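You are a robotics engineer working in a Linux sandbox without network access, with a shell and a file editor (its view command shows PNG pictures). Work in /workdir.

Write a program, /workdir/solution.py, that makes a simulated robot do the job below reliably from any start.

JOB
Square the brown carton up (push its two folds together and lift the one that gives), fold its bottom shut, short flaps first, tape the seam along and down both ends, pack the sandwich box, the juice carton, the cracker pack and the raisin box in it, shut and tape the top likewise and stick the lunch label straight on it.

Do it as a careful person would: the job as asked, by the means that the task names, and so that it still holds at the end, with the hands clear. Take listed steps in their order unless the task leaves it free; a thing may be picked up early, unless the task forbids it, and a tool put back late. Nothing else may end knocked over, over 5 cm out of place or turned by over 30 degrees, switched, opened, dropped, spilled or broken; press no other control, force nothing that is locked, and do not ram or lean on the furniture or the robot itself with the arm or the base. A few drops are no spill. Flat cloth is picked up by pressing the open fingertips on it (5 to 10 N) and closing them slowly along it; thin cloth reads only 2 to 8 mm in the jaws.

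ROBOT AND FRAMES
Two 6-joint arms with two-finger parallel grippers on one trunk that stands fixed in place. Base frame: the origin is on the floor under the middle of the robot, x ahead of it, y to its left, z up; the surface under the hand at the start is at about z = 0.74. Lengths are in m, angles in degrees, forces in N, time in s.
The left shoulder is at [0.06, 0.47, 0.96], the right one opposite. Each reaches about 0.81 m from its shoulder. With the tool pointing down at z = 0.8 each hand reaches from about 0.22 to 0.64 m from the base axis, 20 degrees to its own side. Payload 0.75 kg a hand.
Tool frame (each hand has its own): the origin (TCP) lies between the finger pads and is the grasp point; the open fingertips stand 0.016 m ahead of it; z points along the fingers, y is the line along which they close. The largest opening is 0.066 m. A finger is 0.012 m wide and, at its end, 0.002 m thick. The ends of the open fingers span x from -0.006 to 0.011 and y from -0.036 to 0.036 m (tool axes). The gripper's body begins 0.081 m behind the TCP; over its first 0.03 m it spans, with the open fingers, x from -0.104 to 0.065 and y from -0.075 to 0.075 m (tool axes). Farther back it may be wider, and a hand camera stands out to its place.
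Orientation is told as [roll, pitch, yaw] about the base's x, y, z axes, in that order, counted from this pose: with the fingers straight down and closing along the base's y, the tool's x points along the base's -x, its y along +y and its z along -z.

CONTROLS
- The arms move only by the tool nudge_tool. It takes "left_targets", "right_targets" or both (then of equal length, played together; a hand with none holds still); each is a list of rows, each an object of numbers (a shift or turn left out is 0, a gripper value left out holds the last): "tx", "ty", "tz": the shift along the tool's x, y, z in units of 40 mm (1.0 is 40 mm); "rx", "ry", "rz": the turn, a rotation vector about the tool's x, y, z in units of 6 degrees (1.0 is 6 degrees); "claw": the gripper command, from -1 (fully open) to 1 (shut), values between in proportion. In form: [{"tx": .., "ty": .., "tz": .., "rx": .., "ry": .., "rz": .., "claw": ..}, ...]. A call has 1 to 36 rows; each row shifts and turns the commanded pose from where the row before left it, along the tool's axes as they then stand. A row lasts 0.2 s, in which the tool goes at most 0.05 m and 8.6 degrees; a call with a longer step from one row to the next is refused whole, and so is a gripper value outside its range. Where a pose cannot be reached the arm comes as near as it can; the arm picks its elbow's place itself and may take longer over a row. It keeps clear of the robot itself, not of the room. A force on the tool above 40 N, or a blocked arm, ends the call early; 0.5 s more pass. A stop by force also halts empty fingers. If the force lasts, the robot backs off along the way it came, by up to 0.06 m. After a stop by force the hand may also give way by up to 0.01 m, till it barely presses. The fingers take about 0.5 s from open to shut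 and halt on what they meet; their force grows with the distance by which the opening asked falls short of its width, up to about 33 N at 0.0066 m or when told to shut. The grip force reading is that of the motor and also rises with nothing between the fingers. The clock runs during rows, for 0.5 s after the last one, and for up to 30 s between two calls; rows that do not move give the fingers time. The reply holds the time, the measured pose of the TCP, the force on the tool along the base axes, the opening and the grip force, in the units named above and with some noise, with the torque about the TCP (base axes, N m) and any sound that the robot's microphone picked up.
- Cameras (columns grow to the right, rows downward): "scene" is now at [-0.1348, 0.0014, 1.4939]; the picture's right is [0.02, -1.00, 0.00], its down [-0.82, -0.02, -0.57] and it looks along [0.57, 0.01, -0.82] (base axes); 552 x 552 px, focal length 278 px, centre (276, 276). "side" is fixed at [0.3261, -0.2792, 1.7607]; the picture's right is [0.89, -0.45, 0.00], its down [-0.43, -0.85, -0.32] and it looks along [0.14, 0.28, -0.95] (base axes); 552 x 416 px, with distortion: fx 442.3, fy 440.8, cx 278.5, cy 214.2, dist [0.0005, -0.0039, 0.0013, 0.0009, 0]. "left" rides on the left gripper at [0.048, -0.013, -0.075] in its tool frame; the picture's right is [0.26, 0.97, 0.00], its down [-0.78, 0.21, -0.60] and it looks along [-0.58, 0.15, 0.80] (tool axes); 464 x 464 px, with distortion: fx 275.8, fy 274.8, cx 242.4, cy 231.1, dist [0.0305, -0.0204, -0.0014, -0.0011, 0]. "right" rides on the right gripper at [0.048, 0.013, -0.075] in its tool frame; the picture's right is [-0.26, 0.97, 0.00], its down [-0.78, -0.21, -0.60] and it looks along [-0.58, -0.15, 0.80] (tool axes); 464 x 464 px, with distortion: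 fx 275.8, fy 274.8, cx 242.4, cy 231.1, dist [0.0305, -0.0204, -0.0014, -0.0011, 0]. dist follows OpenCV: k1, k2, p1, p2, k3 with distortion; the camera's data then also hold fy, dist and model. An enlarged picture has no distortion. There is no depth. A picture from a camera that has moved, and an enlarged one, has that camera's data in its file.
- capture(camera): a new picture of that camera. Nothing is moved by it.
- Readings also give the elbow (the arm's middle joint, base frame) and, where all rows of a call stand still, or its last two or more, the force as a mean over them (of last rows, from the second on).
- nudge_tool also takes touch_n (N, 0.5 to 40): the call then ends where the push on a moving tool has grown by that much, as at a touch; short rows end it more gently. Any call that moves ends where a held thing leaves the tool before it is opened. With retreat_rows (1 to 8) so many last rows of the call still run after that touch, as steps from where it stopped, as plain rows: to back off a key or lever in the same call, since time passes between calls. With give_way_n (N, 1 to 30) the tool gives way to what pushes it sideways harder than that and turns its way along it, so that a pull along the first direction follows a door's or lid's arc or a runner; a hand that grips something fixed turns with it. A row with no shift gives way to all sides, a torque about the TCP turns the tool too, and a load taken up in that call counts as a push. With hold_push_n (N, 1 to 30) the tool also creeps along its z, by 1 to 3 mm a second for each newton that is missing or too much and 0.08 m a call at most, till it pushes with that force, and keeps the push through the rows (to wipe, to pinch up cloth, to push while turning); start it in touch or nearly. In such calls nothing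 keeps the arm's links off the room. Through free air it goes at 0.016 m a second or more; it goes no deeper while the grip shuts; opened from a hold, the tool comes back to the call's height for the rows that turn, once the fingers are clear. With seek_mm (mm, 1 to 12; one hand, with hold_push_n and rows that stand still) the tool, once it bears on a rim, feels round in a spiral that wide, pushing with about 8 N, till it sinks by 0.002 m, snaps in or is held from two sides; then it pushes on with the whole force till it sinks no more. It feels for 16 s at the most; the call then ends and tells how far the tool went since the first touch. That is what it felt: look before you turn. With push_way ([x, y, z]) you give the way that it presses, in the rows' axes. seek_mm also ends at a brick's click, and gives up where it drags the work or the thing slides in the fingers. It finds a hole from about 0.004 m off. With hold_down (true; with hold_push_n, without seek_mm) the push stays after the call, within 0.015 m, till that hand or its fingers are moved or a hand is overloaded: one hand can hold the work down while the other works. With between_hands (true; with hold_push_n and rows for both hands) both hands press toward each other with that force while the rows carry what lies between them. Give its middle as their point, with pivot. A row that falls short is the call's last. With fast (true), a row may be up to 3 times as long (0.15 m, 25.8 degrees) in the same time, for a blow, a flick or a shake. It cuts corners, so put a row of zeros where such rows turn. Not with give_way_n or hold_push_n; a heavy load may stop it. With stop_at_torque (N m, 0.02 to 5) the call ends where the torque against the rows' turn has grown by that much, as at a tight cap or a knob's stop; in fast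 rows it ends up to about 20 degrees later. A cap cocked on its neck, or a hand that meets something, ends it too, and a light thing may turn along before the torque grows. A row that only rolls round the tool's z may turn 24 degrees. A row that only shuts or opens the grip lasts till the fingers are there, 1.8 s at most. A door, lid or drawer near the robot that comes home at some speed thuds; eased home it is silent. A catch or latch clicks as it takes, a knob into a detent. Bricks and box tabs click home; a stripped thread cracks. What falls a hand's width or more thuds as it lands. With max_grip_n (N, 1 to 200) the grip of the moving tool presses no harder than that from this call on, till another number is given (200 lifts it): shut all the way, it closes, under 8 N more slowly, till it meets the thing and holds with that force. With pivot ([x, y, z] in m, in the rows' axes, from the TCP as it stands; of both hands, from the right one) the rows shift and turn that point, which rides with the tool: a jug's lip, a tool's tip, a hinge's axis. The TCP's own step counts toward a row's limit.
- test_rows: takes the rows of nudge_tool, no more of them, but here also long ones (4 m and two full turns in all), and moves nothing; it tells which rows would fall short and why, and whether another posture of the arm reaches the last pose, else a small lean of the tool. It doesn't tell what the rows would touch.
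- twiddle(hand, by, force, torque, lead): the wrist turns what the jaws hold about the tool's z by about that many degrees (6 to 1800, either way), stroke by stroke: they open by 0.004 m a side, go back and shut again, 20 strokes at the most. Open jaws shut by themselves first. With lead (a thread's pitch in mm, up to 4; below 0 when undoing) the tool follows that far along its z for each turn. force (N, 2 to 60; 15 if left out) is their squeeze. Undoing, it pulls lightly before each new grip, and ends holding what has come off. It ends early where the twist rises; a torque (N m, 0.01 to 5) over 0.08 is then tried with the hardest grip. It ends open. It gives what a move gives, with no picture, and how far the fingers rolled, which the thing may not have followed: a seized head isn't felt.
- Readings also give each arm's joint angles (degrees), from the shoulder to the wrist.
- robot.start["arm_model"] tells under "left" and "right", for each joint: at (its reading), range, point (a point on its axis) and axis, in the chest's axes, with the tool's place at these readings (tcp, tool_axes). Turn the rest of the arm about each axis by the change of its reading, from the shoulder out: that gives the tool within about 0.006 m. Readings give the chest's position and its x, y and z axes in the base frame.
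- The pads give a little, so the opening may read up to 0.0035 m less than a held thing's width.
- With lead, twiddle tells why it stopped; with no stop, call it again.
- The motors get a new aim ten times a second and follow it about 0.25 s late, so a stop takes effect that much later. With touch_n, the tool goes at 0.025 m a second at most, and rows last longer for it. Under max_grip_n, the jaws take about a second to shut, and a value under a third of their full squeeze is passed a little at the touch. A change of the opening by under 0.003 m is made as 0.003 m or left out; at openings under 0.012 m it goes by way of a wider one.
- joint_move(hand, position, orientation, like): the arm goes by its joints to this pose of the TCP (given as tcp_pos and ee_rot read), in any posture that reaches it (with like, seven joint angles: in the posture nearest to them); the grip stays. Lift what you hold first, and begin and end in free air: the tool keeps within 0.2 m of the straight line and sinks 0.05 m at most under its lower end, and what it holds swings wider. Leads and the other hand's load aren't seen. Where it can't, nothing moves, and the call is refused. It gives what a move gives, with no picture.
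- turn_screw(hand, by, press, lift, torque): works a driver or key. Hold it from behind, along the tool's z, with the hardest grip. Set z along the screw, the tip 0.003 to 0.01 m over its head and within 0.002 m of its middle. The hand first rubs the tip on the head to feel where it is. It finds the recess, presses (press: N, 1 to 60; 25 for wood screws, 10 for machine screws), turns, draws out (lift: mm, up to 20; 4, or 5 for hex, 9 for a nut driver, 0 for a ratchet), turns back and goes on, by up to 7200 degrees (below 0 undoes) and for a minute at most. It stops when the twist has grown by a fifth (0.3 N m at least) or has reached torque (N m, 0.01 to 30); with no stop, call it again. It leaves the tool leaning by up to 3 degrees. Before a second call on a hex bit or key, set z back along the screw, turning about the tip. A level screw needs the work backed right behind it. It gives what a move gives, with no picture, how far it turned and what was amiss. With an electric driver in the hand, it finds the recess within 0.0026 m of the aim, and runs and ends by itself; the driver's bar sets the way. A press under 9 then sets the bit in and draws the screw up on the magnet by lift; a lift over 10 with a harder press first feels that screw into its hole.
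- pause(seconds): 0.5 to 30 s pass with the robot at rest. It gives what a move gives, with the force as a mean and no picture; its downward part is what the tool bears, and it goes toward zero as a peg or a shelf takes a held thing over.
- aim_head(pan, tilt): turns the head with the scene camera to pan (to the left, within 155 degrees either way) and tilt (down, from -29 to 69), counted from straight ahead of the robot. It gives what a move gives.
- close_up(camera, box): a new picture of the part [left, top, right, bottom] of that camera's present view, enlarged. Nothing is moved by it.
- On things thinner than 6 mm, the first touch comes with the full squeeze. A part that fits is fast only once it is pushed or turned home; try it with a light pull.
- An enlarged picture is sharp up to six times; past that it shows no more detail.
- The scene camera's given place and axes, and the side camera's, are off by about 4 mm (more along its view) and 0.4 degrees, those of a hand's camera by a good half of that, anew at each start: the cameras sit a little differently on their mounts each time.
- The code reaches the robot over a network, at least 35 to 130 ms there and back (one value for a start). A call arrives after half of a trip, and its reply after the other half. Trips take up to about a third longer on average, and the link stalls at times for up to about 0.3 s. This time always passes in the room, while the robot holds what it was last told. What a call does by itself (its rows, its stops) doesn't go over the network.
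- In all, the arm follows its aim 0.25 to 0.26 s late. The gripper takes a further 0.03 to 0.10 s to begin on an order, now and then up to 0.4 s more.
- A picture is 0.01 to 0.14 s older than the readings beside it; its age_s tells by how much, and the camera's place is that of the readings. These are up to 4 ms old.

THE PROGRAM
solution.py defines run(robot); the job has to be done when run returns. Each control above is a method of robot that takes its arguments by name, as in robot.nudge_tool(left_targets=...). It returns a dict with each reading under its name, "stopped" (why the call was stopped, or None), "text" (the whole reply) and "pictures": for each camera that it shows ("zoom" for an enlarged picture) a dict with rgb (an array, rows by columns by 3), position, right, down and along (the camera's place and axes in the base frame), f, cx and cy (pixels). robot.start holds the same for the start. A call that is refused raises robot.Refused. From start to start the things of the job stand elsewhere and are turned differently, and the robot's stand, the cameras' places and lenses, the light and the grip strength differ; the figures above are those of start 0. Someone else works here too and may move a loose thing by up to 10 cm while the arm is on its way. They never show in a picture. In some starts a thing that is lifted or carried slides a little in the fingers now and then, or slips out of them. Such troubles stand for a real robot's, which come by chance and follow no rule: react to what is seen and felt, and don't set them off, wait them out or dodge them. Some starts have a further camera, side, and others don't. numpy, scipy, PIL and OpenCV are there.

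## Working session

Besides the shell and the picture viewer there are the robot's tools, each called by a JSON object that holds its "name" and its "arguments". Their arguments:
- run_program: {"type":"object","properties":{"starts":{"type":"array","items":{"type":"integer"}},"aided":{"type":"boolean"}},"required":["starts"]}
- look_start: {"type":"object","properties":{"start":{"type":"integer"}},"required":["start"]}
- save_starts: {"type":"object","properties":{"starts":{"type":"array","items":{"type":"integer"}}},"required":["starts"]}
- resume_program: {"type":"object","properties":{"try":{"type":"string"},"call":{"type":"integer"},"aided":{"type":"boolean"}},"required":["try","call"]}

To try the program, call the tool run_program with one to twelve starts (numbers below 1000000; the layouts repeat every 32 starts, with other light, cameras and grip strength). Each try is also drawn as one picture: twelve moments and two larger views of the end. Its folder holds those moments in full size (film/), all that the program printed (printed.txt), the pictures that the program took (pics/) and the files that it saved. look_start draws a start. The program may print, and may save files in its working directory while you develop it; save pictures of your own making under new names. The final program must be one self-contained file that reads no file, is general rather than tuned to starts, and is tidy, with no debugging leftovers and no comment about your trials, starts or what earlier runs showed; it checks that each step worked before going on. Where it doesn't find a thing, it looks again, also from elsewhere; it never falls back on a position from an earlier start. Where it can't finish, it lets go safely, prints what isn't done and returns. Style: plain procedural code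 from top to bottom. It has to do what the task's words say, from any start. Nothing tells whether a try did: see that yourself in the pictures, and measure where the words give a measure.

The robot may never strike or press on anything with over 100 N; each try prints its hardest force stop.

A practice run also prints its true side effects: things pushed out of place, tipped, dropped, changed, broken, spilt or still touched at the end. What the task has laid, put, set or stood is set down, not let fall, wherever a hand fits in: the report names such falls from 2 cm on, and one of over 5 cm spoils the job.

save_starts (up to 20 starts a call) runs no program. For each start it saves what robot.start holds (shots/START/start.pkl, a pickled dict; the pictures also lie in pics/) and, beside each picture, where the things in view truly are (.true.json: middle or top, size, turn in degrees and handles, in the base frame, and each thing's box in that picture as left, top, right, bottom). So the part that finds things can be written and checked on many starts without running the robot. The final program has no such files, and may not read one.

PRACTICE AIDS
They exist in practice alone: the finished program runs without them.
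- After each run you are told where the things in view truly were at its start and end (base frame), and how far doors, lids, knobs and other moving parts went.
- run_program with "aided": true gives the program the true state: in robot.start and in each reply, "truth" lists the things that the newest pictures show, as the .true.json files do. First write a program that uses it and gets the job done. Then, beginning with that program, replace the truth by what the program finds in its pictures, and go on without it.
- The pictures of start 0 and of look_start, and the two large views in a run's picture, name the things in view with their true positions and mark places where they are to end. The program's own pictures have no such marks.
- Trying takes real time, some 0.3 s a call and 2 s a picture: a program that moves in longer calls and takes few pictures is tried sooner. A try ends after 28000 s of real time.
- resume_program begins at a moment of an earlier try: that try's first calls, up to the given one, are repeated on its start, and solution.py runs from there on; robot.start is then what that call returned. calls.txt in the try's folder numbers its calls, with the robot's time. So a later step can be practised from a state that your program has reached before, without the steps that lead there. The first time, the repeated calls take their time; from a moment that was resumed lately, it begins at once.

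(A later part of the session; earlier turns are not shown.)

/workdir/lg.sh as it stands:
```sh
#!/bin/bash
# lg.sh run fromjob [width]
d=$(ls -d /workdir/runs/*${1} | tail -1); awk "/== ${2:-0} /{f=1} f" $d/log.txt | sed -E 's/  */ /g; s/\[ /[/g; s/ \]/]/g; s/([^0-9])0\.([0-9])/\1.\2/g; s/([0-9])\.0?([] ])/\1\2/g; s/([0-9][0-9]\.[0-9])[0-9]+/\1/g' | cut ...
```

```bash
cd /workdir; cat src/45_square.py src/50_shut.py
```

```text
# ---------------------------------------------- squaring up and turning over

OUTER_TIP = vec(0.002, -0.033, 0.016)


def on_flat(hand, flat, height=0.008):
    """The open fingertips pressed on the flat carton."""
    point = placed(lying(flat, TABLE), vec(-0.13 if hand == "left" else 0.09, -0.03, height))
    return tip_at(point, axes(heading(bearing(hand, point), 12), y=-heading(flat[2])))


def drag_way(flat, goal, bulge):
    return [flat + (goal - flat) * t + np.r_[bulge, 0] * sind(180 * t) for t in np.linspace(0, 1, 7)]


def drag_flat(flat, goal):
    def cost(bulge):
        return sum(crowding(footprint(x, FLAT), 0.015) for x in drag_way(flat, goal, bulge)[1:-1])

    way = drag_way(flat, goal, best_place(cost, vec(0, 0), (0.015, 0.015)))
    for h in HANDS:
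        approach(h, [on_flat(h, flat, 0.07)] + [on_flat(h, x) for x in way], grip=0.066)
    move(*[on_flat(h, flat, 0.025) for h in HANDS])
    confirm_carton()
    move(*[on_flat(h, flat) for h in HANDS], speed=0.04)
    move(*[[on_flat(h, x) for x in way] for h in HANDS], speed=0.05)
    move(*[on_flat(h, goal, 0.08) for h in HANDS])


def leaning(lean):
    return axes(vec(sind(lean), 0.15, -cosd(lean)), x=-Y)


def slid(angle, slide):
    """How far the bottom wall has been pushed to the right when the short walls are at this angle."""
    return np.interp(angle, slide[1:], (0, slide[0]))


def at_left_fold(flat, slide, angle, gap=0.0):
    point = vec(-0.18 + slid(angle, slide) - gap, 0, np.interp(angle, (14, 32, 60), (0.002, 0.007, 0.012)))
    return compose(lying(flat, TABLE), tip_at(point, leaning(np.interp(angle, (15, 50, 88), (20, 22, 43)))))


def at_right_fold(flat, slide, angle, gap=0.0, lean=-24):
    point = vec(0.03 + slid(angle, slide) + SHORT * cosd(angle) + gap, 0, CARD + SHORT * sind(angle))
    return compose(lying(flat, TABLE), (point - leaning(lean) @ OUTER_TIP, leaning(lean)))


def squaring_ways(flat, slide, first=2):
    angles = np.linspace(first, 88, 4)
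    return {"left": [at_left_fold(flat, slide, first, 0.015)] + [at_left_fold(flat, slide, a) for a in angles],
            "right": [at_right_fold(flat, slide, first, 0.015)] + [at_right_fold(flat, slide, a) for a in angles]
            + [at_right_fold(flat, slide, a, lean=-18) for a in (110, 134)]}


def moved_along(x, by):
    return x[:3] + np.r_[by * heading(x[2])[:2], 0]


def squaring_cost(x):
    flat, slide = x[:3], (x[3], 32, 80)
    room = 4 * crowding(footprint(flat, FLAT), 0.015)
    support = 10 * lack(placed(lying(flat, TABLE), np.array([(-0.18, -0.05, 0), (0.18, -0.05, 0)]))[:, 0].min() - S["edge"], 0.005)
    tube = lying(moved_along(flat, x[3] - SHORT / 2), ON_SIDE)
    clamps = {h: [compose(tube, clamping(h, FIRST_ROLL, gap)) for gap in (0, 0.02)] for h in HANDS}
    return room + support + strains(squaring_ways(flat, slide)) + strains(clamps) + 10 * lack(0.14 - x[3], 0)


def push_folds(flat, first, distance):
    """Push the folds together till the right one rises, lift it, and bend the walls on till they stay square."""
    slide, u = (distance, max(first, 32), max(first + 10, 80)), heading(flat[2])
    S["point"]["right"] = OUTER_TIP
    for h, way in squaring_ways(flat, slide, first).items():
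        approach(h, [shifted(way[0], 0.08 * Z)] + way, grip=0 if h == "left" else 0.066)
    before = at_left_fold(flat, slide, first, 0.015), at_right_fold(flat, slide, first, 0.015)
    move(*[shifted(pose, 0.018 * Z) for pose in before], speed=0.08)
    confirm_carton()
    move(*before, speed=0.05)
    move(at_left_fold(flat, slide, first), at_right_fold(flat, slide, first), speed=0.03)
    for angles, squeeze, press, options in (((2,), 22, 0, dict(least=8, rest=3)), ((6, 14), 22, 0, dict(speed=0.03, rest=2)),
                                            ((20, 26, 32), 6, 3, dict(speed=0.06)), ((42, 52, 62, 72, 80, 88), 2, 4, dict(speed=0.06))):
        angles = [a for a in angles if a >= first]
        if angles:
            move([at_left_fold(flat, slide, a) for a in angles], [at_right_fold(flat, slide, a) for a in angles],
                 push={"left": squeeze * u, "right": -squeeze * u - press * Z}, **options)
            watch(angles[-1])
    go("right", at_right_fold(flat, slide, 88, lean=-18), push=-1.5 * u - 9 * Z, least=3)
    go("left", shifted(at_left_fold(flat, slide, 88, 0.02), 0.01 * Z), push=0 * Z)
    step("left", 0.15 * Z - 0.05 * u)
    note_carton("on its side", moved_along(flat, distance - SHORT / 2))
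    park("left")
    arc = [at_right_fold(flat, slide, a, lean=-18) for a in np.linspace(88, 134, 7)]
    go("right", arc[1:], push=-u - 5 * Z, speed=0.07)
    call("pause", seconds=20)
    watch("over")
    go("right", arc[-2::-1], push=-4 * Z, speed=0.07)
    step("right", 0.02 * Z, push=0 * Z)
    S["point"]["right"] = 0.016 * Z
    step("right", 0.06 * Z + 0.08 * u)


def square_up():
    see_carton("on its side")
    if abs(S["skew"]) < 7:
        return True
    if S["skew"] > 82:
        note_carton("on its side", find_flat_carton()[0], 88)
    x, angle = S["carton"], 90 - S["skew"]
    if angle > 2:
        flat, first = moved_along(x, SHORT / 2 * (1 - cosd(angle))), min(angle, 75)
        slide = best_place(lambda s: strains(squaring_ways(flat, (s[0], first, first + 10), first)), vec(0), (0.02,))[0]
        return push_folds(flat, first, np.clip(slide, 0, 0.13))
    here = np.r_[x, best_place(lambda s: squaring_cost(np.r_[x, s]), vec(0.12), (0.02,))]
    there = best_place(squaring_cost, vec(max(0.39, S["edge"] + 0.08), 0.02, -90, 0.12), (0.02, 0.02, 6, 0.02))
    apart = norm((here - there)[:3] * (1, 1, 0.003))
    if apart > 0.06 or (apart > 0.012 and squaring_cost(here) > squaring_cost(there) + 1):
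        drag_flat(x, there[:3])
        note_carton("on its side", there, 88)
    else:
        push_folds(x, 2, here[3])


# Half the distance between the clamped walls, the place held on them, the height of the origin while it rolls,
# and how far the hands lean back at first.
FIRST_ROLL, SECOND_ROLL = (END, vec(0, -0.012, 0.038), TABLE + 0.165, 45), (FLANK, vec(0, -0.02, 0.02), TABLE + 0.183, 25)


def clamping(hand, roll, gap=0.0):
    """The open fingertips on a wall, in axes whose x runs from the left hand to the right one."""
    s, up = -SIDE[hand], rx(roll[3]) @ Z
    return tip_at(roll[1] - s * (roll[0] + gap) * X, axes(s * cosd(9) * X - sind(9) * up, x=-up))


def roll_ways(start, end, roll):
    """The hands' ways as they lift the carton between them, turn its near side up and set it down."""
    frames = [start]
    for t in np.linspace(0, 1, 7):
        p, R = blend(start, end, t)
        frames.append((vec(p[0], p[1], roll[2]), R @ rx(-90 * t)))
    frames.append((end[0] - 0.004 * Z, end[1] @ rx(-90)))
    return {h: [compose(start, clamping(h, roll, 0.015))] + [compose(f, clamping(h, roll)) for f in frames]
            + [compose(frames[-1], clamping(h, roll, 0.02))] for h in HANDS}


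def roll_over(start, end, roll):
    ways, a, b = roll_ways(start, end, roll), start[1][:, 0], end[1][:, 0]
    for h in HANDS:
        approach(h, [shifted(ways[h][0], 0.1 * Z + 0.01 * SIDE[h] * a)] + ways[h], grip=0.066)
    move(*[way[0] for way in ways.values()])
    confirm_carton()
    move(*[way[1] for way in ways.values()], speed=0.04)
    move(*[way[1] for way in ways.values()], push={"left": 10 * a, "right": -10 * a}, least=3)
    watch("clamped")
    move(*[way[2:-2] for way in ways.values()], speed=0.08, push={"left": 10 * b, "right": -10 * b})
    watch("rolled")
    move(*[way[-2] for way in ways.values()], speed=0.05)
    watch("down")
    move(*[way[-1] for way in ways.values()], push={h: 0 * Z for h in HANDS}, speed=0.06)
    move(*[shifted(ways[h][-1], 0.13 * Z + 0.02 * SIDE[h] * b) for h in HANDS])


def stand_bottom_up():
    if see_carton("on its side", "bottom up") == "bottom up":
        return True
    if abs(S["skew"]) > 12:
        square_up()
        return False
    start = lying(moved_along(S["carton"], FIRST_ROLL[1][2] * sind(S["skew"])), ON_SIDE)

    def cost(x):
        carton = lying(x, ON_FLAPS)
        return cramped(x, 0.08) + strains(roll_ways(start, carton, FIRST_ROLL)) + strains(creasing_ways(carton, 140)) + strain("right", [compose(carton, NEAR_FLAP[1])])

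    goal = best_place(cost, vec(max(0.365, S["edge"] + 0.085), -0.01, -90), (0.02, 0.02, 6))
    roll_over(start, lying(goal, ON_FLAPS), FIRST_ROLL)
    note_carton("bottom up", goal)


LEFT_FLAP = tip_at(vec(0, 0.077, 0.0925), axes(-cosd(30) * Z - sind(30) * X, x=-X))
NEAR_FLAP = [tip_at(vec(0.01, -0.077, 0.096), axes(-cosd(lean) * Z - sind(lean) * X, x=X)) for lean in (11, 24)]


def righting_way(x, goal):
    """The left hand's way as it takes the carton by a long flap from lying on its end to standing upright."""
    corners, way = slab(vec(-END, -FLANK, -LID), 2 * END * X, 2 * FLANK * Y, (LID + TIP) * Z), []
    for t in np.linspace(0, 1, 9):
        p, R = blend(compose(lying(x, ON_END), TOWARD_ROBOT), lying(goal + (0, 0, 180), ON_BOTTOM), t)
        way.append(compose((vec(p[0], p[1], TABLE - (corners @ R[2]).min() + 0.012 * abs(sind(180 * t)) ** 0.5), R), LEFT_FLAP))
    return [compose(way[0], (-0.06 * Z, np.eye(3)))] + way


def packing_place():
    return vec(max(0.36, S["edge"] + 0.085), 0, -105)


def lay_on_end():
    if see_carton("bottom up", "on its end") == "on its end":
        return True
    start = lying((*S["carton"][:2], wrap(S["carton"][2] + 20, 180) - 110), ON_FLAPS)

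    def cost(x):
        ways = roll_ways(start, lying(x - (0, 0, 90), ON_END), SECOND_ROLL)
        return cramped(x - (0.03, 0, 0), 0.06) + strains(ways) + strain("left", righting_way(x, packing_place())[:5])

    goal = best_place(cost, vec(max(0.425, S["edge"] + 0.11), 0, -10), (0.02, 0.02, 6))
    roll_over(start, lying(goal - (0, 0, 90), ON_END), SECOND_ROLL)
    note_carton("on its end", goal)


def stand_upright():
    if see_carton("on its end", "upright") == "upright":
        return True
    x = S["carton"]

    def cost(goal):
        carton = lying(goal, ON_BOTTOM)
        packing = sum(strain("left", stowing_way(lying(goal + (0, 0, 180), ON_BOTTOM), name)[::2]) for name in PACKS)
        return cramped(goal, 0.07) + strain("left", righting_way(x, goal)) + packing + strains(creasing_ways(carton, 130)) + strain("right", [compose(carton, NEAR_FLAP[1])])

    goal = best_place(cost, packing_place(), (0.02, 0.02, 6))
    way = righting_way(x, goal)
    approach("left", way, grip=0.05)
    pinch_flap("left", way[1])
    go("left", way[2:], speed=0.08, spin=25)
    watch("righted")
    note_carton("upright", goal)
    jaws("left", 0.03)
    step("left", 0.07 * Z)


def pinch_flap(hand, grasp):
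    go(hand, compose(grasp, (-0.045 * Z, np.eye(3))))
    confirm_carton()
    go(hand, grasp, speed=0.07)
    jaws(hand, 0, 4)
    note("flap", width_of(hand))


# ------------------------------------------------------------------ folding


def on_short_flap(carton, hand, angle, gap=0.0055):
    """The shut fingertips on the outside of this hand's short flap, folded so far."""
    s, lean = -SIDE[hand], np.interp(angle, (0, 90, 145), (35, 27, 18))
    point = vec(-0.105 * s, 0.006, SHORT_RIM + 0.0015) + ry(s * angle) @ vec(-gap * s, 0, 0.06)
    return compose(carton, tip_at(point, axes(vec(s * sind(lean), 0.08, -cosd(lean)), x=-Y)))


def creasing_ways(carton, most):
    return {h: [on_short_flap(carton, h, 0, 0.035)] + [on_short_flap(carton, h, a) for a in np.linspace(0, most, 5)] for h in HANDS}


def fold_short_flaps(stance):
    carton = see_standing(stance, -90)
    if min(S["flaps"][:2]) > 62:
        return True
    most = 130 if stance == "upright" else 140
    for h, way in creasing_ways(carton, most).items():
        approach(h, way, grip=0)
    confirm_carton()
    move(*[[on_short_flap(carton, h, a) for a in range(0, most + 1, 10)] for h in HANDS], speed=0.07)
    call("pause", seconds=13)
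    watch("creasing")
    move(*[[on_short_flap(carton, h, a, 0.012) for a in range(most - 10, 40, -15)] for h in HANDS], speed=0.08)
    move(*[shifted(aim_of(h), 0.05 * Z + 0.03 * SIDE[h] * carton[1][:, 0]) for h in HANDS])
    S["flaps"][:2] = 78


def on_long_flap(carton, hand, angle):
    """The side of the shut fingers on the edge of this hand's long flap, folded so far."""
    s, lean = -SIDE[hand], np.interp(angle, (30, 70, 88), (91, 76, 66))
    R = axes(vec(0, -s * sind(lean), -cosd(lean)), x=s * Z)
    edge = vec(-0.02 * s, 0.075 * s, LONG_RIM) + rx(s * angle) @ vec(0, 0.004 * s, 0.076)
    return compose(carton, (edge - R @ vec(-0.0096 * s, 0, 0.002), R))


def on_both_short_flaps(carton, height):
    return compose(carton, tip_at(vec(0, -0.015, LONG_RIM + height), axes(0.36 * Y - Z, x=Y - 0.17 * X)))


def across_seam(carton, along, across, height=0.0):
    """The left hand's shut fingers lying on the long flaps."""
    R = axes(heading(-72, 71), x=Z)
    return compose(carton, (vec(along, across, LONG_RIM + 0.003 + height) - R @ vec(-0.006, 0, 0.016), R))


def taping_cost(x, level):
    """How hard it is to fold the long flaps, to tape them and to do the next step with the carton here."""
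    carton, held = lying(x, level), hanging(44, 0, 0)
    cost = cramped(x, 0.055) + strains({h: [on_long_flap(carton, h, a) for a in (0, 45, 88)] for h in HANDS})
    cost += strain("right", [compose(carton, NEAR_FLAP[0])]) + strain("right", [on_both_short_flaps(carton, z) for z in (0.1, 0)])
    cost += strain("left", [across_seam(carton, 0, -0.04, 0.06), across_seam(carton, 0, -0.032), across_seam(carton, 0.02, 0.045)])
    way = taping_way(carton, held)
    gun = np.vstack([placed(compose(pose, held), GUN_POINTS) for pose in way])
    cost += strain("right", way) + lack(gap_to(gun, BODY), 0.02) + crowding(gun, 0.02, ("carton", "gun", "gun handle"))
    if level == ON_BOTTOM:
        return cost + strain("right", labelling_way(carton)[::3])
    return cost + strains({h: [compose(lying(x - (0, 0, 90), level), clamping(h, SECOND_ROLL, 0.015))] for h in HANDS})


def turn_for_taping(stance):
    carton = see_standing(stance, -60)
    level = carton[0][2]
    goal = best_place(lambda x: taping_cost(x, level), vec(max(0.355, S["edge"] + 0.06), -0.05, -28), (0.02, 0.02, 6))
    note("here", taping_cost(S["carton"], level))
    if norm((S["carton"] - goal) * (1, 1, 0.0025)) < 0.012 or taping_cost(S["carton"], level) < taping_cost(goal, level) + 1.5:
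        return True
    ways = [[compose(blend(carton, lying(goal, level), t), grasp) for t in np.linspace(0, 1, 9)] for grasp in NEAR_FLAP]
    way = min(ways, key=lambda way: strain("right", way))
    approach("right", [shifted(way[0], 0.07 * Z)] + way, grip=0.04)
    pinch_flap("right", way[0])
    go("right", way, spin=25)
    note_carton(stance, goal, S["skew"], S["flaps"])
    jaws("right", 0.03)
    step("right", 0.06 * Z)


def fold_long_flaps(stance):
    carton = see_standing(stance, -30)
    if min(S["flaps"][2:]) > 40:
        return True
    w = carton[1][:, 1]
    left, right = ([on_long_flap(carton, h, a) for a in range(0, 89, 8)] for h in HANDS)
    approach("left", [shifted(left[0], 0.03 * Z + 0.03 * w)] + left, grip=0)
    approach("right", [on_both_short_flaps(carton, z) for z in (0.1, 0)], grip=0.066)
    go("right", on_both_short_flaps(carton, 0.03))
    confirm_carton()
    go("right", on_both_short_flaps(carton, -0.016), speed=0.04)
    go("left", shifted(left[0], 0.008 * Z), speed=0.06)
    go("left", left[:2], speed=0.04, push=-6 * Z - 1.5 * w)
    go("left", left[2:7], speed=0.05, push=-8 * Z)
    watch("48")
    go("right", [shifted(on_both_short_flaps(carton, z), -out * w) for z, out in ((0.04, 0.015), (0.11, 0.04))])
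    go("left", left[7:], speed=0.04)
    approach("right", [shifted(right[0], 0.03 * Z - 0.03 * w)] + right, grip=0)
    go("right", shifted(right[0], 0.008 * Z), speed=0.06)
    go("right", right[:2], speed=0.04, push=-6 * Z + 1.5 * w)
    go("right", right[2:6], speed=0.05, push=-8 * Z)
    watch("40")
    go("left", [on_long_flap(carton, "left", a) for a in (75, 60, 45)], speed=0.05, push=0 * Z)
    step("left", 0.04 * Z + 0.03 * w)
    go("right", right[6:], speed=0.04)
    call("pause", seconds=6)
    go("right", [on_long_flap(carton, "right", a) for a in (75, 60, 45)], speed=0.05, push=0 * Z)
    step("right", 0.04 * Z - 0.05 * w)
    S["flaps"][:] = 88, 88, 52, 52
```

```bash
cd /workdir; cat src/60_pack.py; cat drylib.py; cat dry.py; cat dr.sh; cat ed.py; cat off.py
```

```text
# ------------------------------------------------------------------ packing

# Per pack: its place along and across the carton and the height it rests at; how far from its middle it is held;
# the lean of the fingers on it, and its own tilt lengthwise and sideways as it is set down.
STOWAGE = {"sandwich box": (0.056, -0.002, 0.008, 0.045, 20, 8, 20), "juice carton": (-0.056, -0.003, 0.008, 0.042, 24, 8, -20),
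           "cracker pack": (0, -0.008, 0.008, 0.034, 24, 8, 0), "raisin box": (0, -0.03, 0.036, 0.017, 24, 4, 0)}


def pack_grasp(name, offset, lean):
    """The tool in the axes of a pack whose y runs along it."""
    return tip_at(vec(0, -offset, PACKS[name][1][2] / 2 - 0.014), axes(-cosd(lean) * Z - sind(lean) * Y, x=Y))


def stowing_way(carton, name):
    along, across, rest, offset, lean, tilt, roll = STOWAGE[name]
    corners, way = (CORNERS - 0.5) * PACKS[name][1][[1, 0, 2]], []
    for out, rolled, height in ((0.5, 0.5, 0.198), (0.5, 0.5, rest + 0.1), (0.9, 1, rest + 0.04), (1, 1, rest + 0.012), (1, 1, rest)):
        R = ry(-roll * rolled) @ rx(-tilt)
        middle = vec(along * out, across, TABLE - ON_BOTTOM + height - (corners @ R[2]).min())
        way.append(compose(carton, compose((middle, R), pack_grasp(name, offset, lean))))
    return way


def easiest_grasp(name, pose, kinds):
    """The effort, and the tool in the pack's axes, of the best of these kinds of grasp from either end."""
    def effort(grasp):
        tool = compose(pose, grasp)
        return strain("left", [shifted(tool, 0.06 * Z), tool], name) + norm(rotvec(tool[1].T @ axes(0.4 * X - Z, x=-X))) / 100

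    grasp = min((compose((0 * Z, rz(yaw)), pack_grasp(name, *kind)) for yaw in (90, -90) for kind in kinds), key=effort)
    return effort(grasp), grasp


def look_for_pack(name):
    last = S["at"][name][0]

    def find(cam):
        return find_pack(cam, name, last, 0.03) or find_pack(cam, name, last, 0.14) or find_pack(cam, name, vec(0.38, 0.2), 0.34)

    note_pack(name, seek(name, find, "left", last, 0.2))
    return S["at"][name]


def take_pack(name, grasp):
    sides, pose = PACKS[name][1], S["at"][name]
    tool = compose(pose, grasp)
    approach("left", [shifted(tool, 0.06 * Z), tool], grip=0.066)
    go("left", shifted(tool, 0.03 * Z), speed=0.07)
    cam = hand_picture("left")
    own, solid = pack_mask(cam, name, pose[0]), block(0 * X, sides)
    near = settle(cam, [(own - 0.3, solid)], pose)
    note("pack", (near[0] - pose[0]) * 1000, numbers_of(near)[2] - numbers_of(pose)[2], share(cam, own, placed(near, solid)))
    if norm(near[0] - pose[0]) > 0.025 or share(cam, own, placed(near, solid)) < 0.55:
        raise Trouble(f"the {name} has been moved")
    tool = compose(near, grasp)
    go("left", shifted(tool, 0.025 * Z), grip=min(sides[1] + 0.022, 0.066), speed=0.05)
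    go("left", tool, speed=0.06)
    width = jaws("left", 0, 4)
    note("width", width)
    if not sides[2] - 0.006 < width < sides[1] + 0.005:
        raise Trouble(f"the fingers have missed the {name}")
    take_up("left", name, placed(inverse(grasp), lattice(-sides / 2, sides / 2)))
    step("left", 0.03 * Z, speed=0.05)
    step("left", 0.05 * Z)


def bring_nearer(name):
    """Take a pack that lies awkwardly in whatever way is easiest, and set it down on a free place."""
    sides, offset = PACKS[name][1], STOWAGE[name][3]
    grasp = easiest_grasp(name, S["at"][name], [(s * offset / 2, lean) for s in (-1, 0, 1) for lean in (5, 20, 35, 50)])[1]

    def cost(x):
        pose, ground = lying(x, TABLE + sides[2] / 2), footprint(x, sides[:2] / 2)
        room = crowding(ground, 0.02, (name,)) + lack(ground[:, 0].min() - S["edge"], 0.03)
        return 4 * room + strain("left", [compose(pose, grasp)], name) + easiest_grasp(name, pose, [STOWAGE[name][3:5]])[0]

    spots = [vec(x, y, yaw) for x in (0.3, 0.37, 0.44, 0.51) for y in (0.2, 0.28, 0.36, 0.44) for yaw in range(0, 360, 45)]
    pose = lying(best_place(cost, min(spots, key=cost), (0.02, 0.02, 10)), TABLE + sides[2] / 2)
    take_pack(name, grasp)
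    tool = compose(pose, grasp)
    approach("left", [shifted(tool, 0.07 * Z), tool])
    go("left", tool, speed=0.06)
    jaws("left", 0.066)
    let_go("left")
    note_pack(name, pose)
    step("left", 0.07 * Z)


def share_inside(cam, carton, name):
    """How much of the pack's colour shows in the open carton, against the size of the pack's top."""
    length, breadth, _ = PACKS[name][1]
    inside = placed(carton, block(-0.01 * Z, (0.2, 0.14, 0.06)))
    return under(cam, colour(cam, PACKS[name][0]), inside)[0] / under(cam, colour(cam, "red"), placed(carton, block(0 * Z, (breadth, length, 0))))[1]


def pack(name):
    carton = see_standing("upright", 75)
    if S["holding"] != name:
        inside = share_inside(head_picture(carton[0], 0.16), carton, name)
        note("inside", name, inside)
        if name not in S["things"] and inside > 0.06:
            return True
        effort, grasp = easiest_grasp(name, look_for_pack(name), [STOWAGE[name][3:5]])
        note("grasps", effort)
        if effort > 20:
            return bring_nearer(name)
        take_pack(name, grasp)
    way = stowing_way(carton, name)
    approach("left", way)
    confirm_carton()
    go("left", way[1:3], speed=0.08)
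    go("left", way[3:], speed=0.04)
    watch("stowed")
    st("left")
    jaws("left", width_of("left") + 0.01)
    let_go("left")
    go("left", [shifted(way[3], 0.01 * Z), way[2], way[1], shifted(way[1], 0.07 * Z)], speed=0.08)


# ---------------------------------------------------------------- labelling

LABEL_ACROSS = -0.032


def on_label(along, across, height, pitch):
    return tip_at(vec(along, across, height), axes(cosd(pitch) * X - sind(pitch) * Z, x=Y))


def labelling_way(carton):
    """The label's free end is set down first, and the rest is laid back from there."""
    arc = [(0.057 - 0.102 * cosd(a), 0.102 * sind(a) + 0.009, pitch) for a, pitch in ((35, 34), (25, 36), (15, 38), (7, 40), (0, 42))]
    return [compose(carton, on_label(along, LABEL_ACROSS, LID + height, pitch)) for along, height, pitch in [(-0.021, 0.105, 33), (-0.021, 0.075, 33)] + arc]


def take_label():
    look_for_feeder()
    label = S["at"]["label"]
    a, grasp = label[1][:, 0], compose(label, on_label(-0.046, 0, 0, 33))
    approach("right", [shifted(grasp, 0.05 * Z - 0.03 * a), grasp], grip=0.036)
    go("right", shifted(grasp, 0.02 * Z - 0.03 * a), speed=0.06)
    cam = hand_picture("right")
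    near = settle(cam, label_parts(cam), label)
    note("label", (near[0] - label[0]) * 1000, numbers_of(near)[2] - numbers_of(label)[2], share(cam, colour(cam, "green"), placed(near, LABEL_BAND)))
    if norm(near[0] - label[0]) > 0.02 or share(cam, colour(cam, "green"), placed(near, LABEL_BAND)) < 0.3:
        raise Trouble("the label has been moved")
    grasp = compose((near[0], label[1]), on_label(-0.046, 0, 0, 33))
    go("right", [shifted(grasp, -0.025 * a), grasp], speed=0.04)
    jaws("right", 0, 4)
    take_up("right", "label", lattice((-0.038, -0.06, 0.016), (0.038, 0.06, 0.12)))
    go("right", [shifted(grasp, 0.02 * Z), shifted(grasp, 0.05 * Z - 0.01 * a)], speed=0.03)
    step("right", 0.09 * Z - 0.03 * a, speed=0.05)
    watch("peeled")


def stick_label():
    carton = see_standing("upright", -30)
    u, yaw = carton[1][:, 0], S["carton"][2]
    label = find_label(head_picture(carton[0] + LID * Z, 0.15), carton[0] + LID * Z, 0.12, yaw + np.arange(-30, 31, 15))
    if label is not None:
        note("label at", numbers_of(compose(inverse(carton), label)))
        return True
    if S["holding"] != "label":
        take_label()
    way = labelling_way(carton)
    approach("right", way)
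    go("right", way[1], speed=0.04)
    go("right", way[2:], speed=0.03)
    watch("laid")
    hold = [across_seam(carton, 0.015, LABEL_ACROSS - 0.015, height) for height in (0.05, 0.003)]
    approach("left", hold, grip=0)
    go("left", hold[1], speed=0.05)
    go("left", hold[1], push=-10 * Z, least=3)
    jaws("right", 0.012)
    let_go("right")
    step("right", -0.03 * u, speed=0.03)
    step("right", 0.05 * Z - 0.03 * u)
    watch("let go")
    go("left", hold[0], push=0 * Z)
    park("left")
    rub_label(carton)


def rub_label(carton):
    """Smooth the label down with the open fingertips, from its middle to either end."""
    for opening in (0.052, 0.018):
        for end in (-0.052, 0.052):
            way = [compose(carton, tip_at(vec(along, LABEL_ACROSS, LID + height), axes(sind(28) * X - cosd(28) * Z, x=-X)))
                   for along, height in ((0, 0.03), (0, 0.003), (end, 0.003), (end, 0.03))]
            approach("right", way, grip=opening)
            go("right", way[1], speed=0.05)
            go("right", way[1], push=-8 * Z, least=2)
            go("right", way[2], speed=0.04)
            go("right", way[3], push=0 * Z)
# offline run of the planner on the true layouts, with the seeing mocked
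import sys,glob,time,warnings,traceback
warnings.filterwarnings('ignore')
for f in sorted(glob.glob('/workdir/src/[0-8]*.py')): exec(compile(open(f).read(),f,'exec'))
import lay,pickle
np.set_printoptions(precision=3,suppress=True,linewidth=200)
EDGE={10:0.35,6:0.296}
OUT=[]
def note(*a):
    if a[0]=='place': OUT.append(f"{a[1]} {a[2]}")
    if a[0]=='grasps': OUT.append(str(round(a[1],1)))
watch=seen=seen_gun=tape_pictures=st=lambda *a:None
class Fake:
    class Refused(Exception): pass
    def __getattr__(s,name):
        def f(**k):
            r=dict(S['reading']); r.update(stopped=None,text='')
            rows=max(len(k.get('left_targets',[])),len(k.get('right_targets',[]))); r['clock']+=rows*0.2+0.6+k.get('seconds',0)
            for h in HANDS:
                q=S['aim'][h]-S['offset'][h]; p,R=forward(h,q)
                r[h+'_joint angles']=np.insert(q,2,0); r[h+'_tcp_pos']=p; r[h+'_ee_rot']=Rotation.from_matrix(R@DOWN).as_euler('xyz',degrees=True)
            return r
        return f
head_picture=hand_picture=lambda *a:None
NOW={}
def see_carton(*stances):
    park(*HANDS); k=NOW['k']; note_carton(stances[0],S['carton'],88 if k==1 else 0,(88,88,52,52) if k in(6,16) else SHUT if k in(7,17) else OPEN); return stances[0]
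confirm_carton=lambda:None
tape_shown=lambda *a:np.ones((4,3))
find_flat_carton=lambda:(S['carton'][:3],None)
settle=lambda cam,parts,pose,*a:pose
gun_parts=label_parts=colour=pack_mask=lambda *a:np.zeros(1)
share=lambda *a:1; share_inside=lambda *a:0; under=lambda *a:(0,1)
look_for_gun=look_for_feeder=lambda:None
seek=lambda name,*a:S['at'][name]
find_label=lambda *a:None
_bo=best_of; best_of=lambda *a:_bo(*a) if len(a)>3 else (vec(44,0,0),1)
def jaws(hand,opening,rows=3,**o): return 0.02 if o.get('max_grip_n')==15 else 0.04 if hand=='left' else 0.003
_route=route
def route(hand,a,b):
    r=_route(hand,a,b); g=min(clearance(hand,q) for q in r); lim=min(0.012,clearance(hand,a)-0.005,clearance(hand,b)-0.005)
    if g<lim or g<0: OUT.append(f"<{hand} gap {g:.3f} ends {clearance(hand,a):.3f} {clearance(hand,b):.3f}>")
    return r
def truth(s):
    T=lay.things(s)
    for f in glob.glob(f'/workdir/runs/05[46]_start{34 if s==2 else s}/data.pkl'):
        t=pickle.load(open(f,'rb'))['label'][1]; t=t if isinstance(t,dict) and 'things' not in t else {x['name']:x for x in t}
        for n,x in t.items(): T.setdefault(n,x)
    return T
def setup(s):
    T=truth(s); f=Fake(); f.start=pickle.load(open(f'/workdir/shots/{s}/start.pkl','rb')); S.clear(); NOW.clear(); begin(f)
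    c=T['brown carton']; S['carton']=np.r_[c['centre'][:2]+0.075*heading(c['yaw'])[:2],c['yaw']]; S['edge']=EDGE.get(s,0.24); note_carton('on its side',S['carton'],88)
    mark("back", (vec(max(0.58, S["edge"] + 0.34, footprint(S["carton"], FLAT)[:, 0].max() + 0.01), 0, TABLE), np.eye(3)), (0, -0.22), (0.3, 0.21, 0.27))
    for n in PACKS: note_pack(n,(vec(*T[n]['centre']),rz(T[n]['yaw'])))
    a, b = S["at"]["sandwich box"][0], S["at"]["raisin box"][0]
    mark("tray", lying([*(a + b)[:2] / 2, atand(*(a - b)[1::-1])], TABLE), (-0.148, -0.085, 0), (0.152, 0.085, 0.01))
    g=T.get('red tape gun',dict(centre=[0.33,-0.36,0.769],yaw=-88)); note_gun((vec(*g['centre']),rz(g['yaw'])))
    l=T['lunch label']; S['at']['label']=(vec(*l['centre']),rz(l['yaw']+90)); mark("feeder", S["at"]["label"], (-0.057, -0.06, -0.075), (0.086, 0.06, 0.001))
def explain(cost,x):
    global lack
    L=[]; l0=lack
    def lack(room,wanted):
        v=l0(room,wanted)
        if v>1.5:
            fs=[f for f in traceback.extract_stack()[:-1] if '/src/' in f.filename and f.name not in('strains','<genexpr>')]
            fr=sys._getframe(1); loc=fr.f_locals; what=''
            if fr.f_code.co_name=='crowding':
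                what=min(S['things'].items(),key=lambda nb:gap_to(loc['points'],[nb[1]]) if nb[0] not in loc['but'] else 1)[0]; loc=fr.f_back.f_locals
            elif fr.f_code.co_name=='strain': what='stretch' if wanted==0.015 else 'ease' if wanted==0.005 else 'body'
            L.append(f"{loc.get('hand','')[:1]} {what} {room*1000:.0f}")
        return v
    cost(x); lack=l0
    return L
_bp=best_place
def best_place(cost,wish,steps):
    x=_bp(cost,wish,steps)
    if len(x)>1:
        e=explain(cost,x)
        if e: OUT.append('{'+', '.join(e)+'}')
    else: OUT.pop()
    return x
exec(open('/workdir/drylib.py').read())
for s in map(int,sys.argv[1:]):
    setup(s); t0=time.time()
    print('--- layout',s,S['carton'][:3])
    for k,(name,f,*a) in enumerate(JOB):
        if k==0: continue
        NOW['k']=k
        try:
            f(*a)
            if f is pack and a[0] in S['things']: f(*a)
            if k in(6,16): is_taped(lying(S['carton'],ON_FLAPS if k==6 else ON_BOTTOM))
            while k==1 and S['skew']>80: n=len(OUT); f(*a); del OUT[n:]
        except Trouble as e: OUT.append(f'TROUBLE {e} '+'<'.join(fr.name for fr in traceback.extract_tb(e.__traceback__)[::-1][:4])); let_go('left'); let_go('right')
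        if OUT: print(k,' ; '.join(OUT)); OUT.clear()
    print('clock',round(S['reading']['clock']),'cpu',round(time.time()-t0))
(python3 dry.py 0 1 2 3 4 5 6 7 > /tmp/a.txt 2>&1 &  python3 dry.py 8 9 10 11 12 13 14 15 > /tmp/b.txt 2>&1; wait); cat /tmp/a.txt /tmp/b.txt | sed 's/  */ /g' | grep -E "${1:-layout|\{|<|TROU|Error|File}" | tr '\n' '|' | sed 's/|---/\n/g; s/ ; / /g; s/\[ /[/g; s/ \]/]/g'
def sub(f,a,b):
    f='/workdir/src/'+[x for x in __import__('os').listdir('/workdir/src') if x.startswith(str(f))][0]
    s=open(f).read(); assert a in s,(f,a); open(f,'w').write(s.replace(a,b))
def between(f,a,b,new):
    f='/workdir/src/'+[x for x in __import__('os').listdir('/workdir/src') if x.startswith(str(f))][0]
    s=open(f).read(); i=s.index(a); j=s.index(b,i) if b else len(s); open(f,'w').write(s[:i]+new+s[j:])
import pickle,sys,glob,time,warnings
warnings.filterwarnings('ignore')
for f in sorted(glob.glob('/workdir/src/[0-8]*.py')): exec(open(f).read())
np.set_printoptions(precision=4,suppress=True,linewidth=200)
def note(*a): print(*a)
def data(s):
    return pickle.load(open(sorted(glob.glob(f'/workdir/runs/05[46]_start{s}/data.pkl')+glob.glob(f'/workdir/runs/057_start{s}/data.pkl'))[-1],'rb'))
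def calibrated(D,tag):
    p=dict(D[tag][0]); head,offset,mount=D['cal']
    return hand_camera(p,offset[p['hand']],mount[p['hand']]) if 'hand' in p else remounted(p,head)
def sheet(ims,cols,size=400,out='/workdir/v/a.png'):
    ims=[cv2.resize(np.ascontiguousarray(i if i.ndim==3 else np.dstack([i]*3)).astype(np.uint8),(size,size),interpolation=cv2.INTER_AREA) for i in ims]; ims+=[ims[0]*0]*(-len(ims)%cols)
    cv2.imwrite(out,np.vstack([np.hstack(ims[i:i+cols]) for i in range(0,len(ims),cols)])[...,::-1])
def drawn(cam,solids,col=(0,255,0),im=None):
    im=cam['rgb'].copy() if im is None else im
    for p in outline(cam,np.array(solids),3)[1]: cv2.circle(im,(int(p[0]),int(p[1])),1,col,-1)
    return im
import functools
@functools.lru_cache(None)
def rec(run): return pickle.load(open(f'/workdir/runs/{run}/rec.pkl','rb'))
def pic(run,n,cal=True):
    _,pics,(head,offset,mount)=rec(run); p,t,q=pics[n]; p=dict(p); k=sorted(pics).index(n)
    files=[f for f in sorted(glob.glob(f'/workdir/runs/{run}/pics/*.png')) if '/000_' not in f]
    files=files[-len(pics):]
    p['rgb']=cv2.imread(files[k])[...,::-1].copy(); c=p['cam']
    if cal: p=hand_camera(dict(p,hand=c,joints=q[c]),offset[c],mount[c]) if c in HANDS else remounted(p,head)
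    p['T']={x['name'].replace('brown carton ',''):x for x in (t['things'] if isinstance(t,dict) else t or [])}
    return p
```

```bash
cd /workdir; ls runs | tail -8; ./lg.sh 061_start4 0 200 | tail -50
```

```text
057_start13
058_start13
058_start4
059_start4
060_start0
060_start13
060_start4
061_start4
```

```bash
cd /workdir; cat runs/061_start4/log.txt | sed -E 's/  */ /g' | cut -c1-170 | head -70; grep "==" runs/060_start13/log.txt | tr '\n' ' '; echo; grep "==" runs/060_start0/log.txt | tr '\n' ' '; ls runs/061_start4; cat runs/061_start4/printed.txt
```

```text
[173] seen bottom up [ 0.355 -0.054] [-26 4 88 91 54 52] 0.040 | m[ 0.351 -0.056 0.866] y-26.0 t90 fbf=52 ftf=2 lbf=89 rbf=89
[178] gun [-2.625 -7.125 0. ] 0.904
[181] gun width 0.022
[185] held [50.75 0.004 0.004] 0.626 0.022
[185] gun err [ 3. -8. -7.] tilt 94 83
[191] free roller [135. 2. -32.] lean 0 skew -2 al 49 side -0 F [ -7. -11. -8.] m [ 0.348 -0.051]
[193] heard: rip
[193] bear 8.000 [15.2 4.4 -2. ]
[194] bear 16.000 [19.5 5.9 -0.7]
[196] heard: rip
[197] up roller [43. 16. 29.] lean -6 skew -2 al 48 side -1 F [ -6. -13. -12.] m [ 0.349 -0.051]
[199] bear 5.900 [8.1 7.6 9.1]
[200] bear 6.400 [ 7.5 6. 11.7]
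[202] heard: rip
[207] bear -1.200 [4.1 4. 9.2]
[208] heard: rip
[208] bear -1.400 [-4.1 -8. -3.1]
[210] heard: rip, rip, rip, rip
[211] end roller [-94. -4. 12.] lean 25 skew -4 al 47 side -2 F [ 5. -7. 3.] m [ 0.349 -0.051]
[213] -- 63 6 -0.012 10
[215] free roller [-133. -7. -14.] lean 64 skew 2 al 47 side -2 F [-11. 11. -5.] m [ 0.349 -0.051]
[216] heard: rip
[217] wall roller [-118. -5. -11.] lean 64 skew 1 al 46 side 1 F [-18. 11. -4.] m [ 0.35 -0.052]
[218] heard: rip
[219] low roller [-118. -11. -38.] lean 64 skew -2 al 44 side 2 F [-9. -0. 1.] m [ 0.353 -0.051]
[220] -- 63 0 -0.015 10
[222] free roller [-145. -12. -18.] lean 61 skew -8 al 44 side 1 F [ 8. -8. -5.] m [ 0.353 -0.051]
[223] heard: rip
[224] wall roller [-121. -11. -18.] lean 63 skew -10 al 44 side 2 F [-16. 13. -5.] m [ 0.354 -0.051]
[225] heard: rip
[226] low roller [-120. -10. -39.] lean 63 skew -10 al 44 side 2 F [-6. -1. 2.] m [ 0.352 -0.051]
[227] -- 63 -6 -0.015 10
[229] free roller [-148. -9. -17.] lean 60 skew -15 al 44 side 2 F [ 12. -13. -6.] m [ 0.352 -0.052]
[231] wall roller [-123. -10. -22.] lean 61 skew -17 al 43 side 3 F [-14. 11. -6.] m [ 0.352 -0.052]
[233] low roller [-124. -15. -36.] lean 62 skew -19 al 41 side 3 F [-7. 1. 1.] m [ 0.352 -0.052]
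[234] -- 55 0 -0.015 10
[236] free roller [-152. -18. -23.] lean 52 skew -12 al 41 side 3 F [-12. 14. -3.] m [ 0.352 -0.052]
[238] wall roller [-122. -17. -18.] lean 53 skew -13 al 41 side 4 F [-17. 14. -4.] m [ 0.352 -0.052]
[240] low roller [-123. -19. -40.] lean 53 skew -13 al 41 side 4 F [-8. 1. 2.] m [ 0.353 -0.052]
[241] -- 63 12 -0.015 10
[243] free roller [-148. -20. -32.] lean 59 skew 0 al 42 side 4 F [-10. 10. -7.] m [ 0.352 -0.052]
[245] wall roller [-119. -22. -27.] lean 61 skew -1 al 41 side 4 F [-15. 10. -6.] m [ 0.353 -0.052]
[247] low roller [-120. -23. -49.] lean 61 skew -1 al 41 side 4 F [-8. 0. 2.] m [ 0.354 -0.052]
[248] T stop
[248] == end t=440 cpu=3
[0] == 0 get_ready  t=0 cpu=1 [58] == 1 square_up  t=97 cpu=6 [98] == 2 stand_bottom_up  t=181 cpu=10 [123] == 3 fold_short_flaps bottom up t=229 cpu=15 [135] == 4 turn_for_taping bottom up t=263 cpu=17 [146] == 5 fold_long_flaps bottom up t=285 cpu=20 [176] == 6 tape_seam bottom up t=351 cpu=22 [241] == 7 lay_on_end  t=454 cpu=26 [267] == 8 stand_upright  t=505 cpu=30 [279] == 9 pack sandwich box t=529 cpu=34 [300] == 10 pack juice carton t=558 cpu=36 [324] == 11 pack cracker pack t=591 cpu=39 [357] == 12 pack raisin box t=635 cpu=43 [378] == 13 fold_short_flaps upright t=662 cpu=45 [390] == 14 turn_for_taping upright t=697 cpu=48 [401] == 15 fold_long_flaps upright t=720 cpu=51 [431] == 16 tape_seam upright t=788 cpu=54 [496] == 17 stick_label  t=890 cpu=57 [578] == end t=977 cpu=60 
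[0] == 0 get_ready  t=0 cpu=1 [55] == 1 square_up  t=100 cpu=5 [94] == 2 stand_bottom_up  t=192 cpu=14 [119] == 3 fold_short_flaps bottom up t=241 cpu=18 [131] == 4 turn_for_taping bottom up t=276 cpu=20 [142] == 5 fold_long_flaps bottom up t=298 cpu=23 [172] == 6 tape_seam bottom up t=367 cpu=26 [237] == 7 lay_on_end  t=477 cpu=30 [263] == 8 stand_upright  t=530 cpu=34 [275] == 9 pack sandwich box t=555 cpu=38 [312] == 10 pack juice carton t=615 cpu=42 [333] == 11 pack cracker pack t=646 cpu=45 [354] == 12 pack raisin box t=676 cpu=47 [375] == 13 fold_short_flaps upright t=705 cpu=49 [387] == 14 turn_for_taping upright t=742 cpu=52 [398] == 15 fold_long_flaps upright t=766 cpu=55 [428] == 16 tape_seam upright t=839 cpu=58 [493] == 17 stick_label  t=947 cpu=61 [575] == end t=1040 cpu=64 calls.txt
film
film.png
log.txt
pics
printed.txt
rec.pkl
solution.py
Stopped, since until. Not done: tape the bottom; lay it on its end; stand it upright; pack the sandwich box; pack the juice carton; pack the cracker pack; pack the raisin box; fold the short top flaps; turn it for taping; fold the long top flaps; tape the top; stick the label on
```

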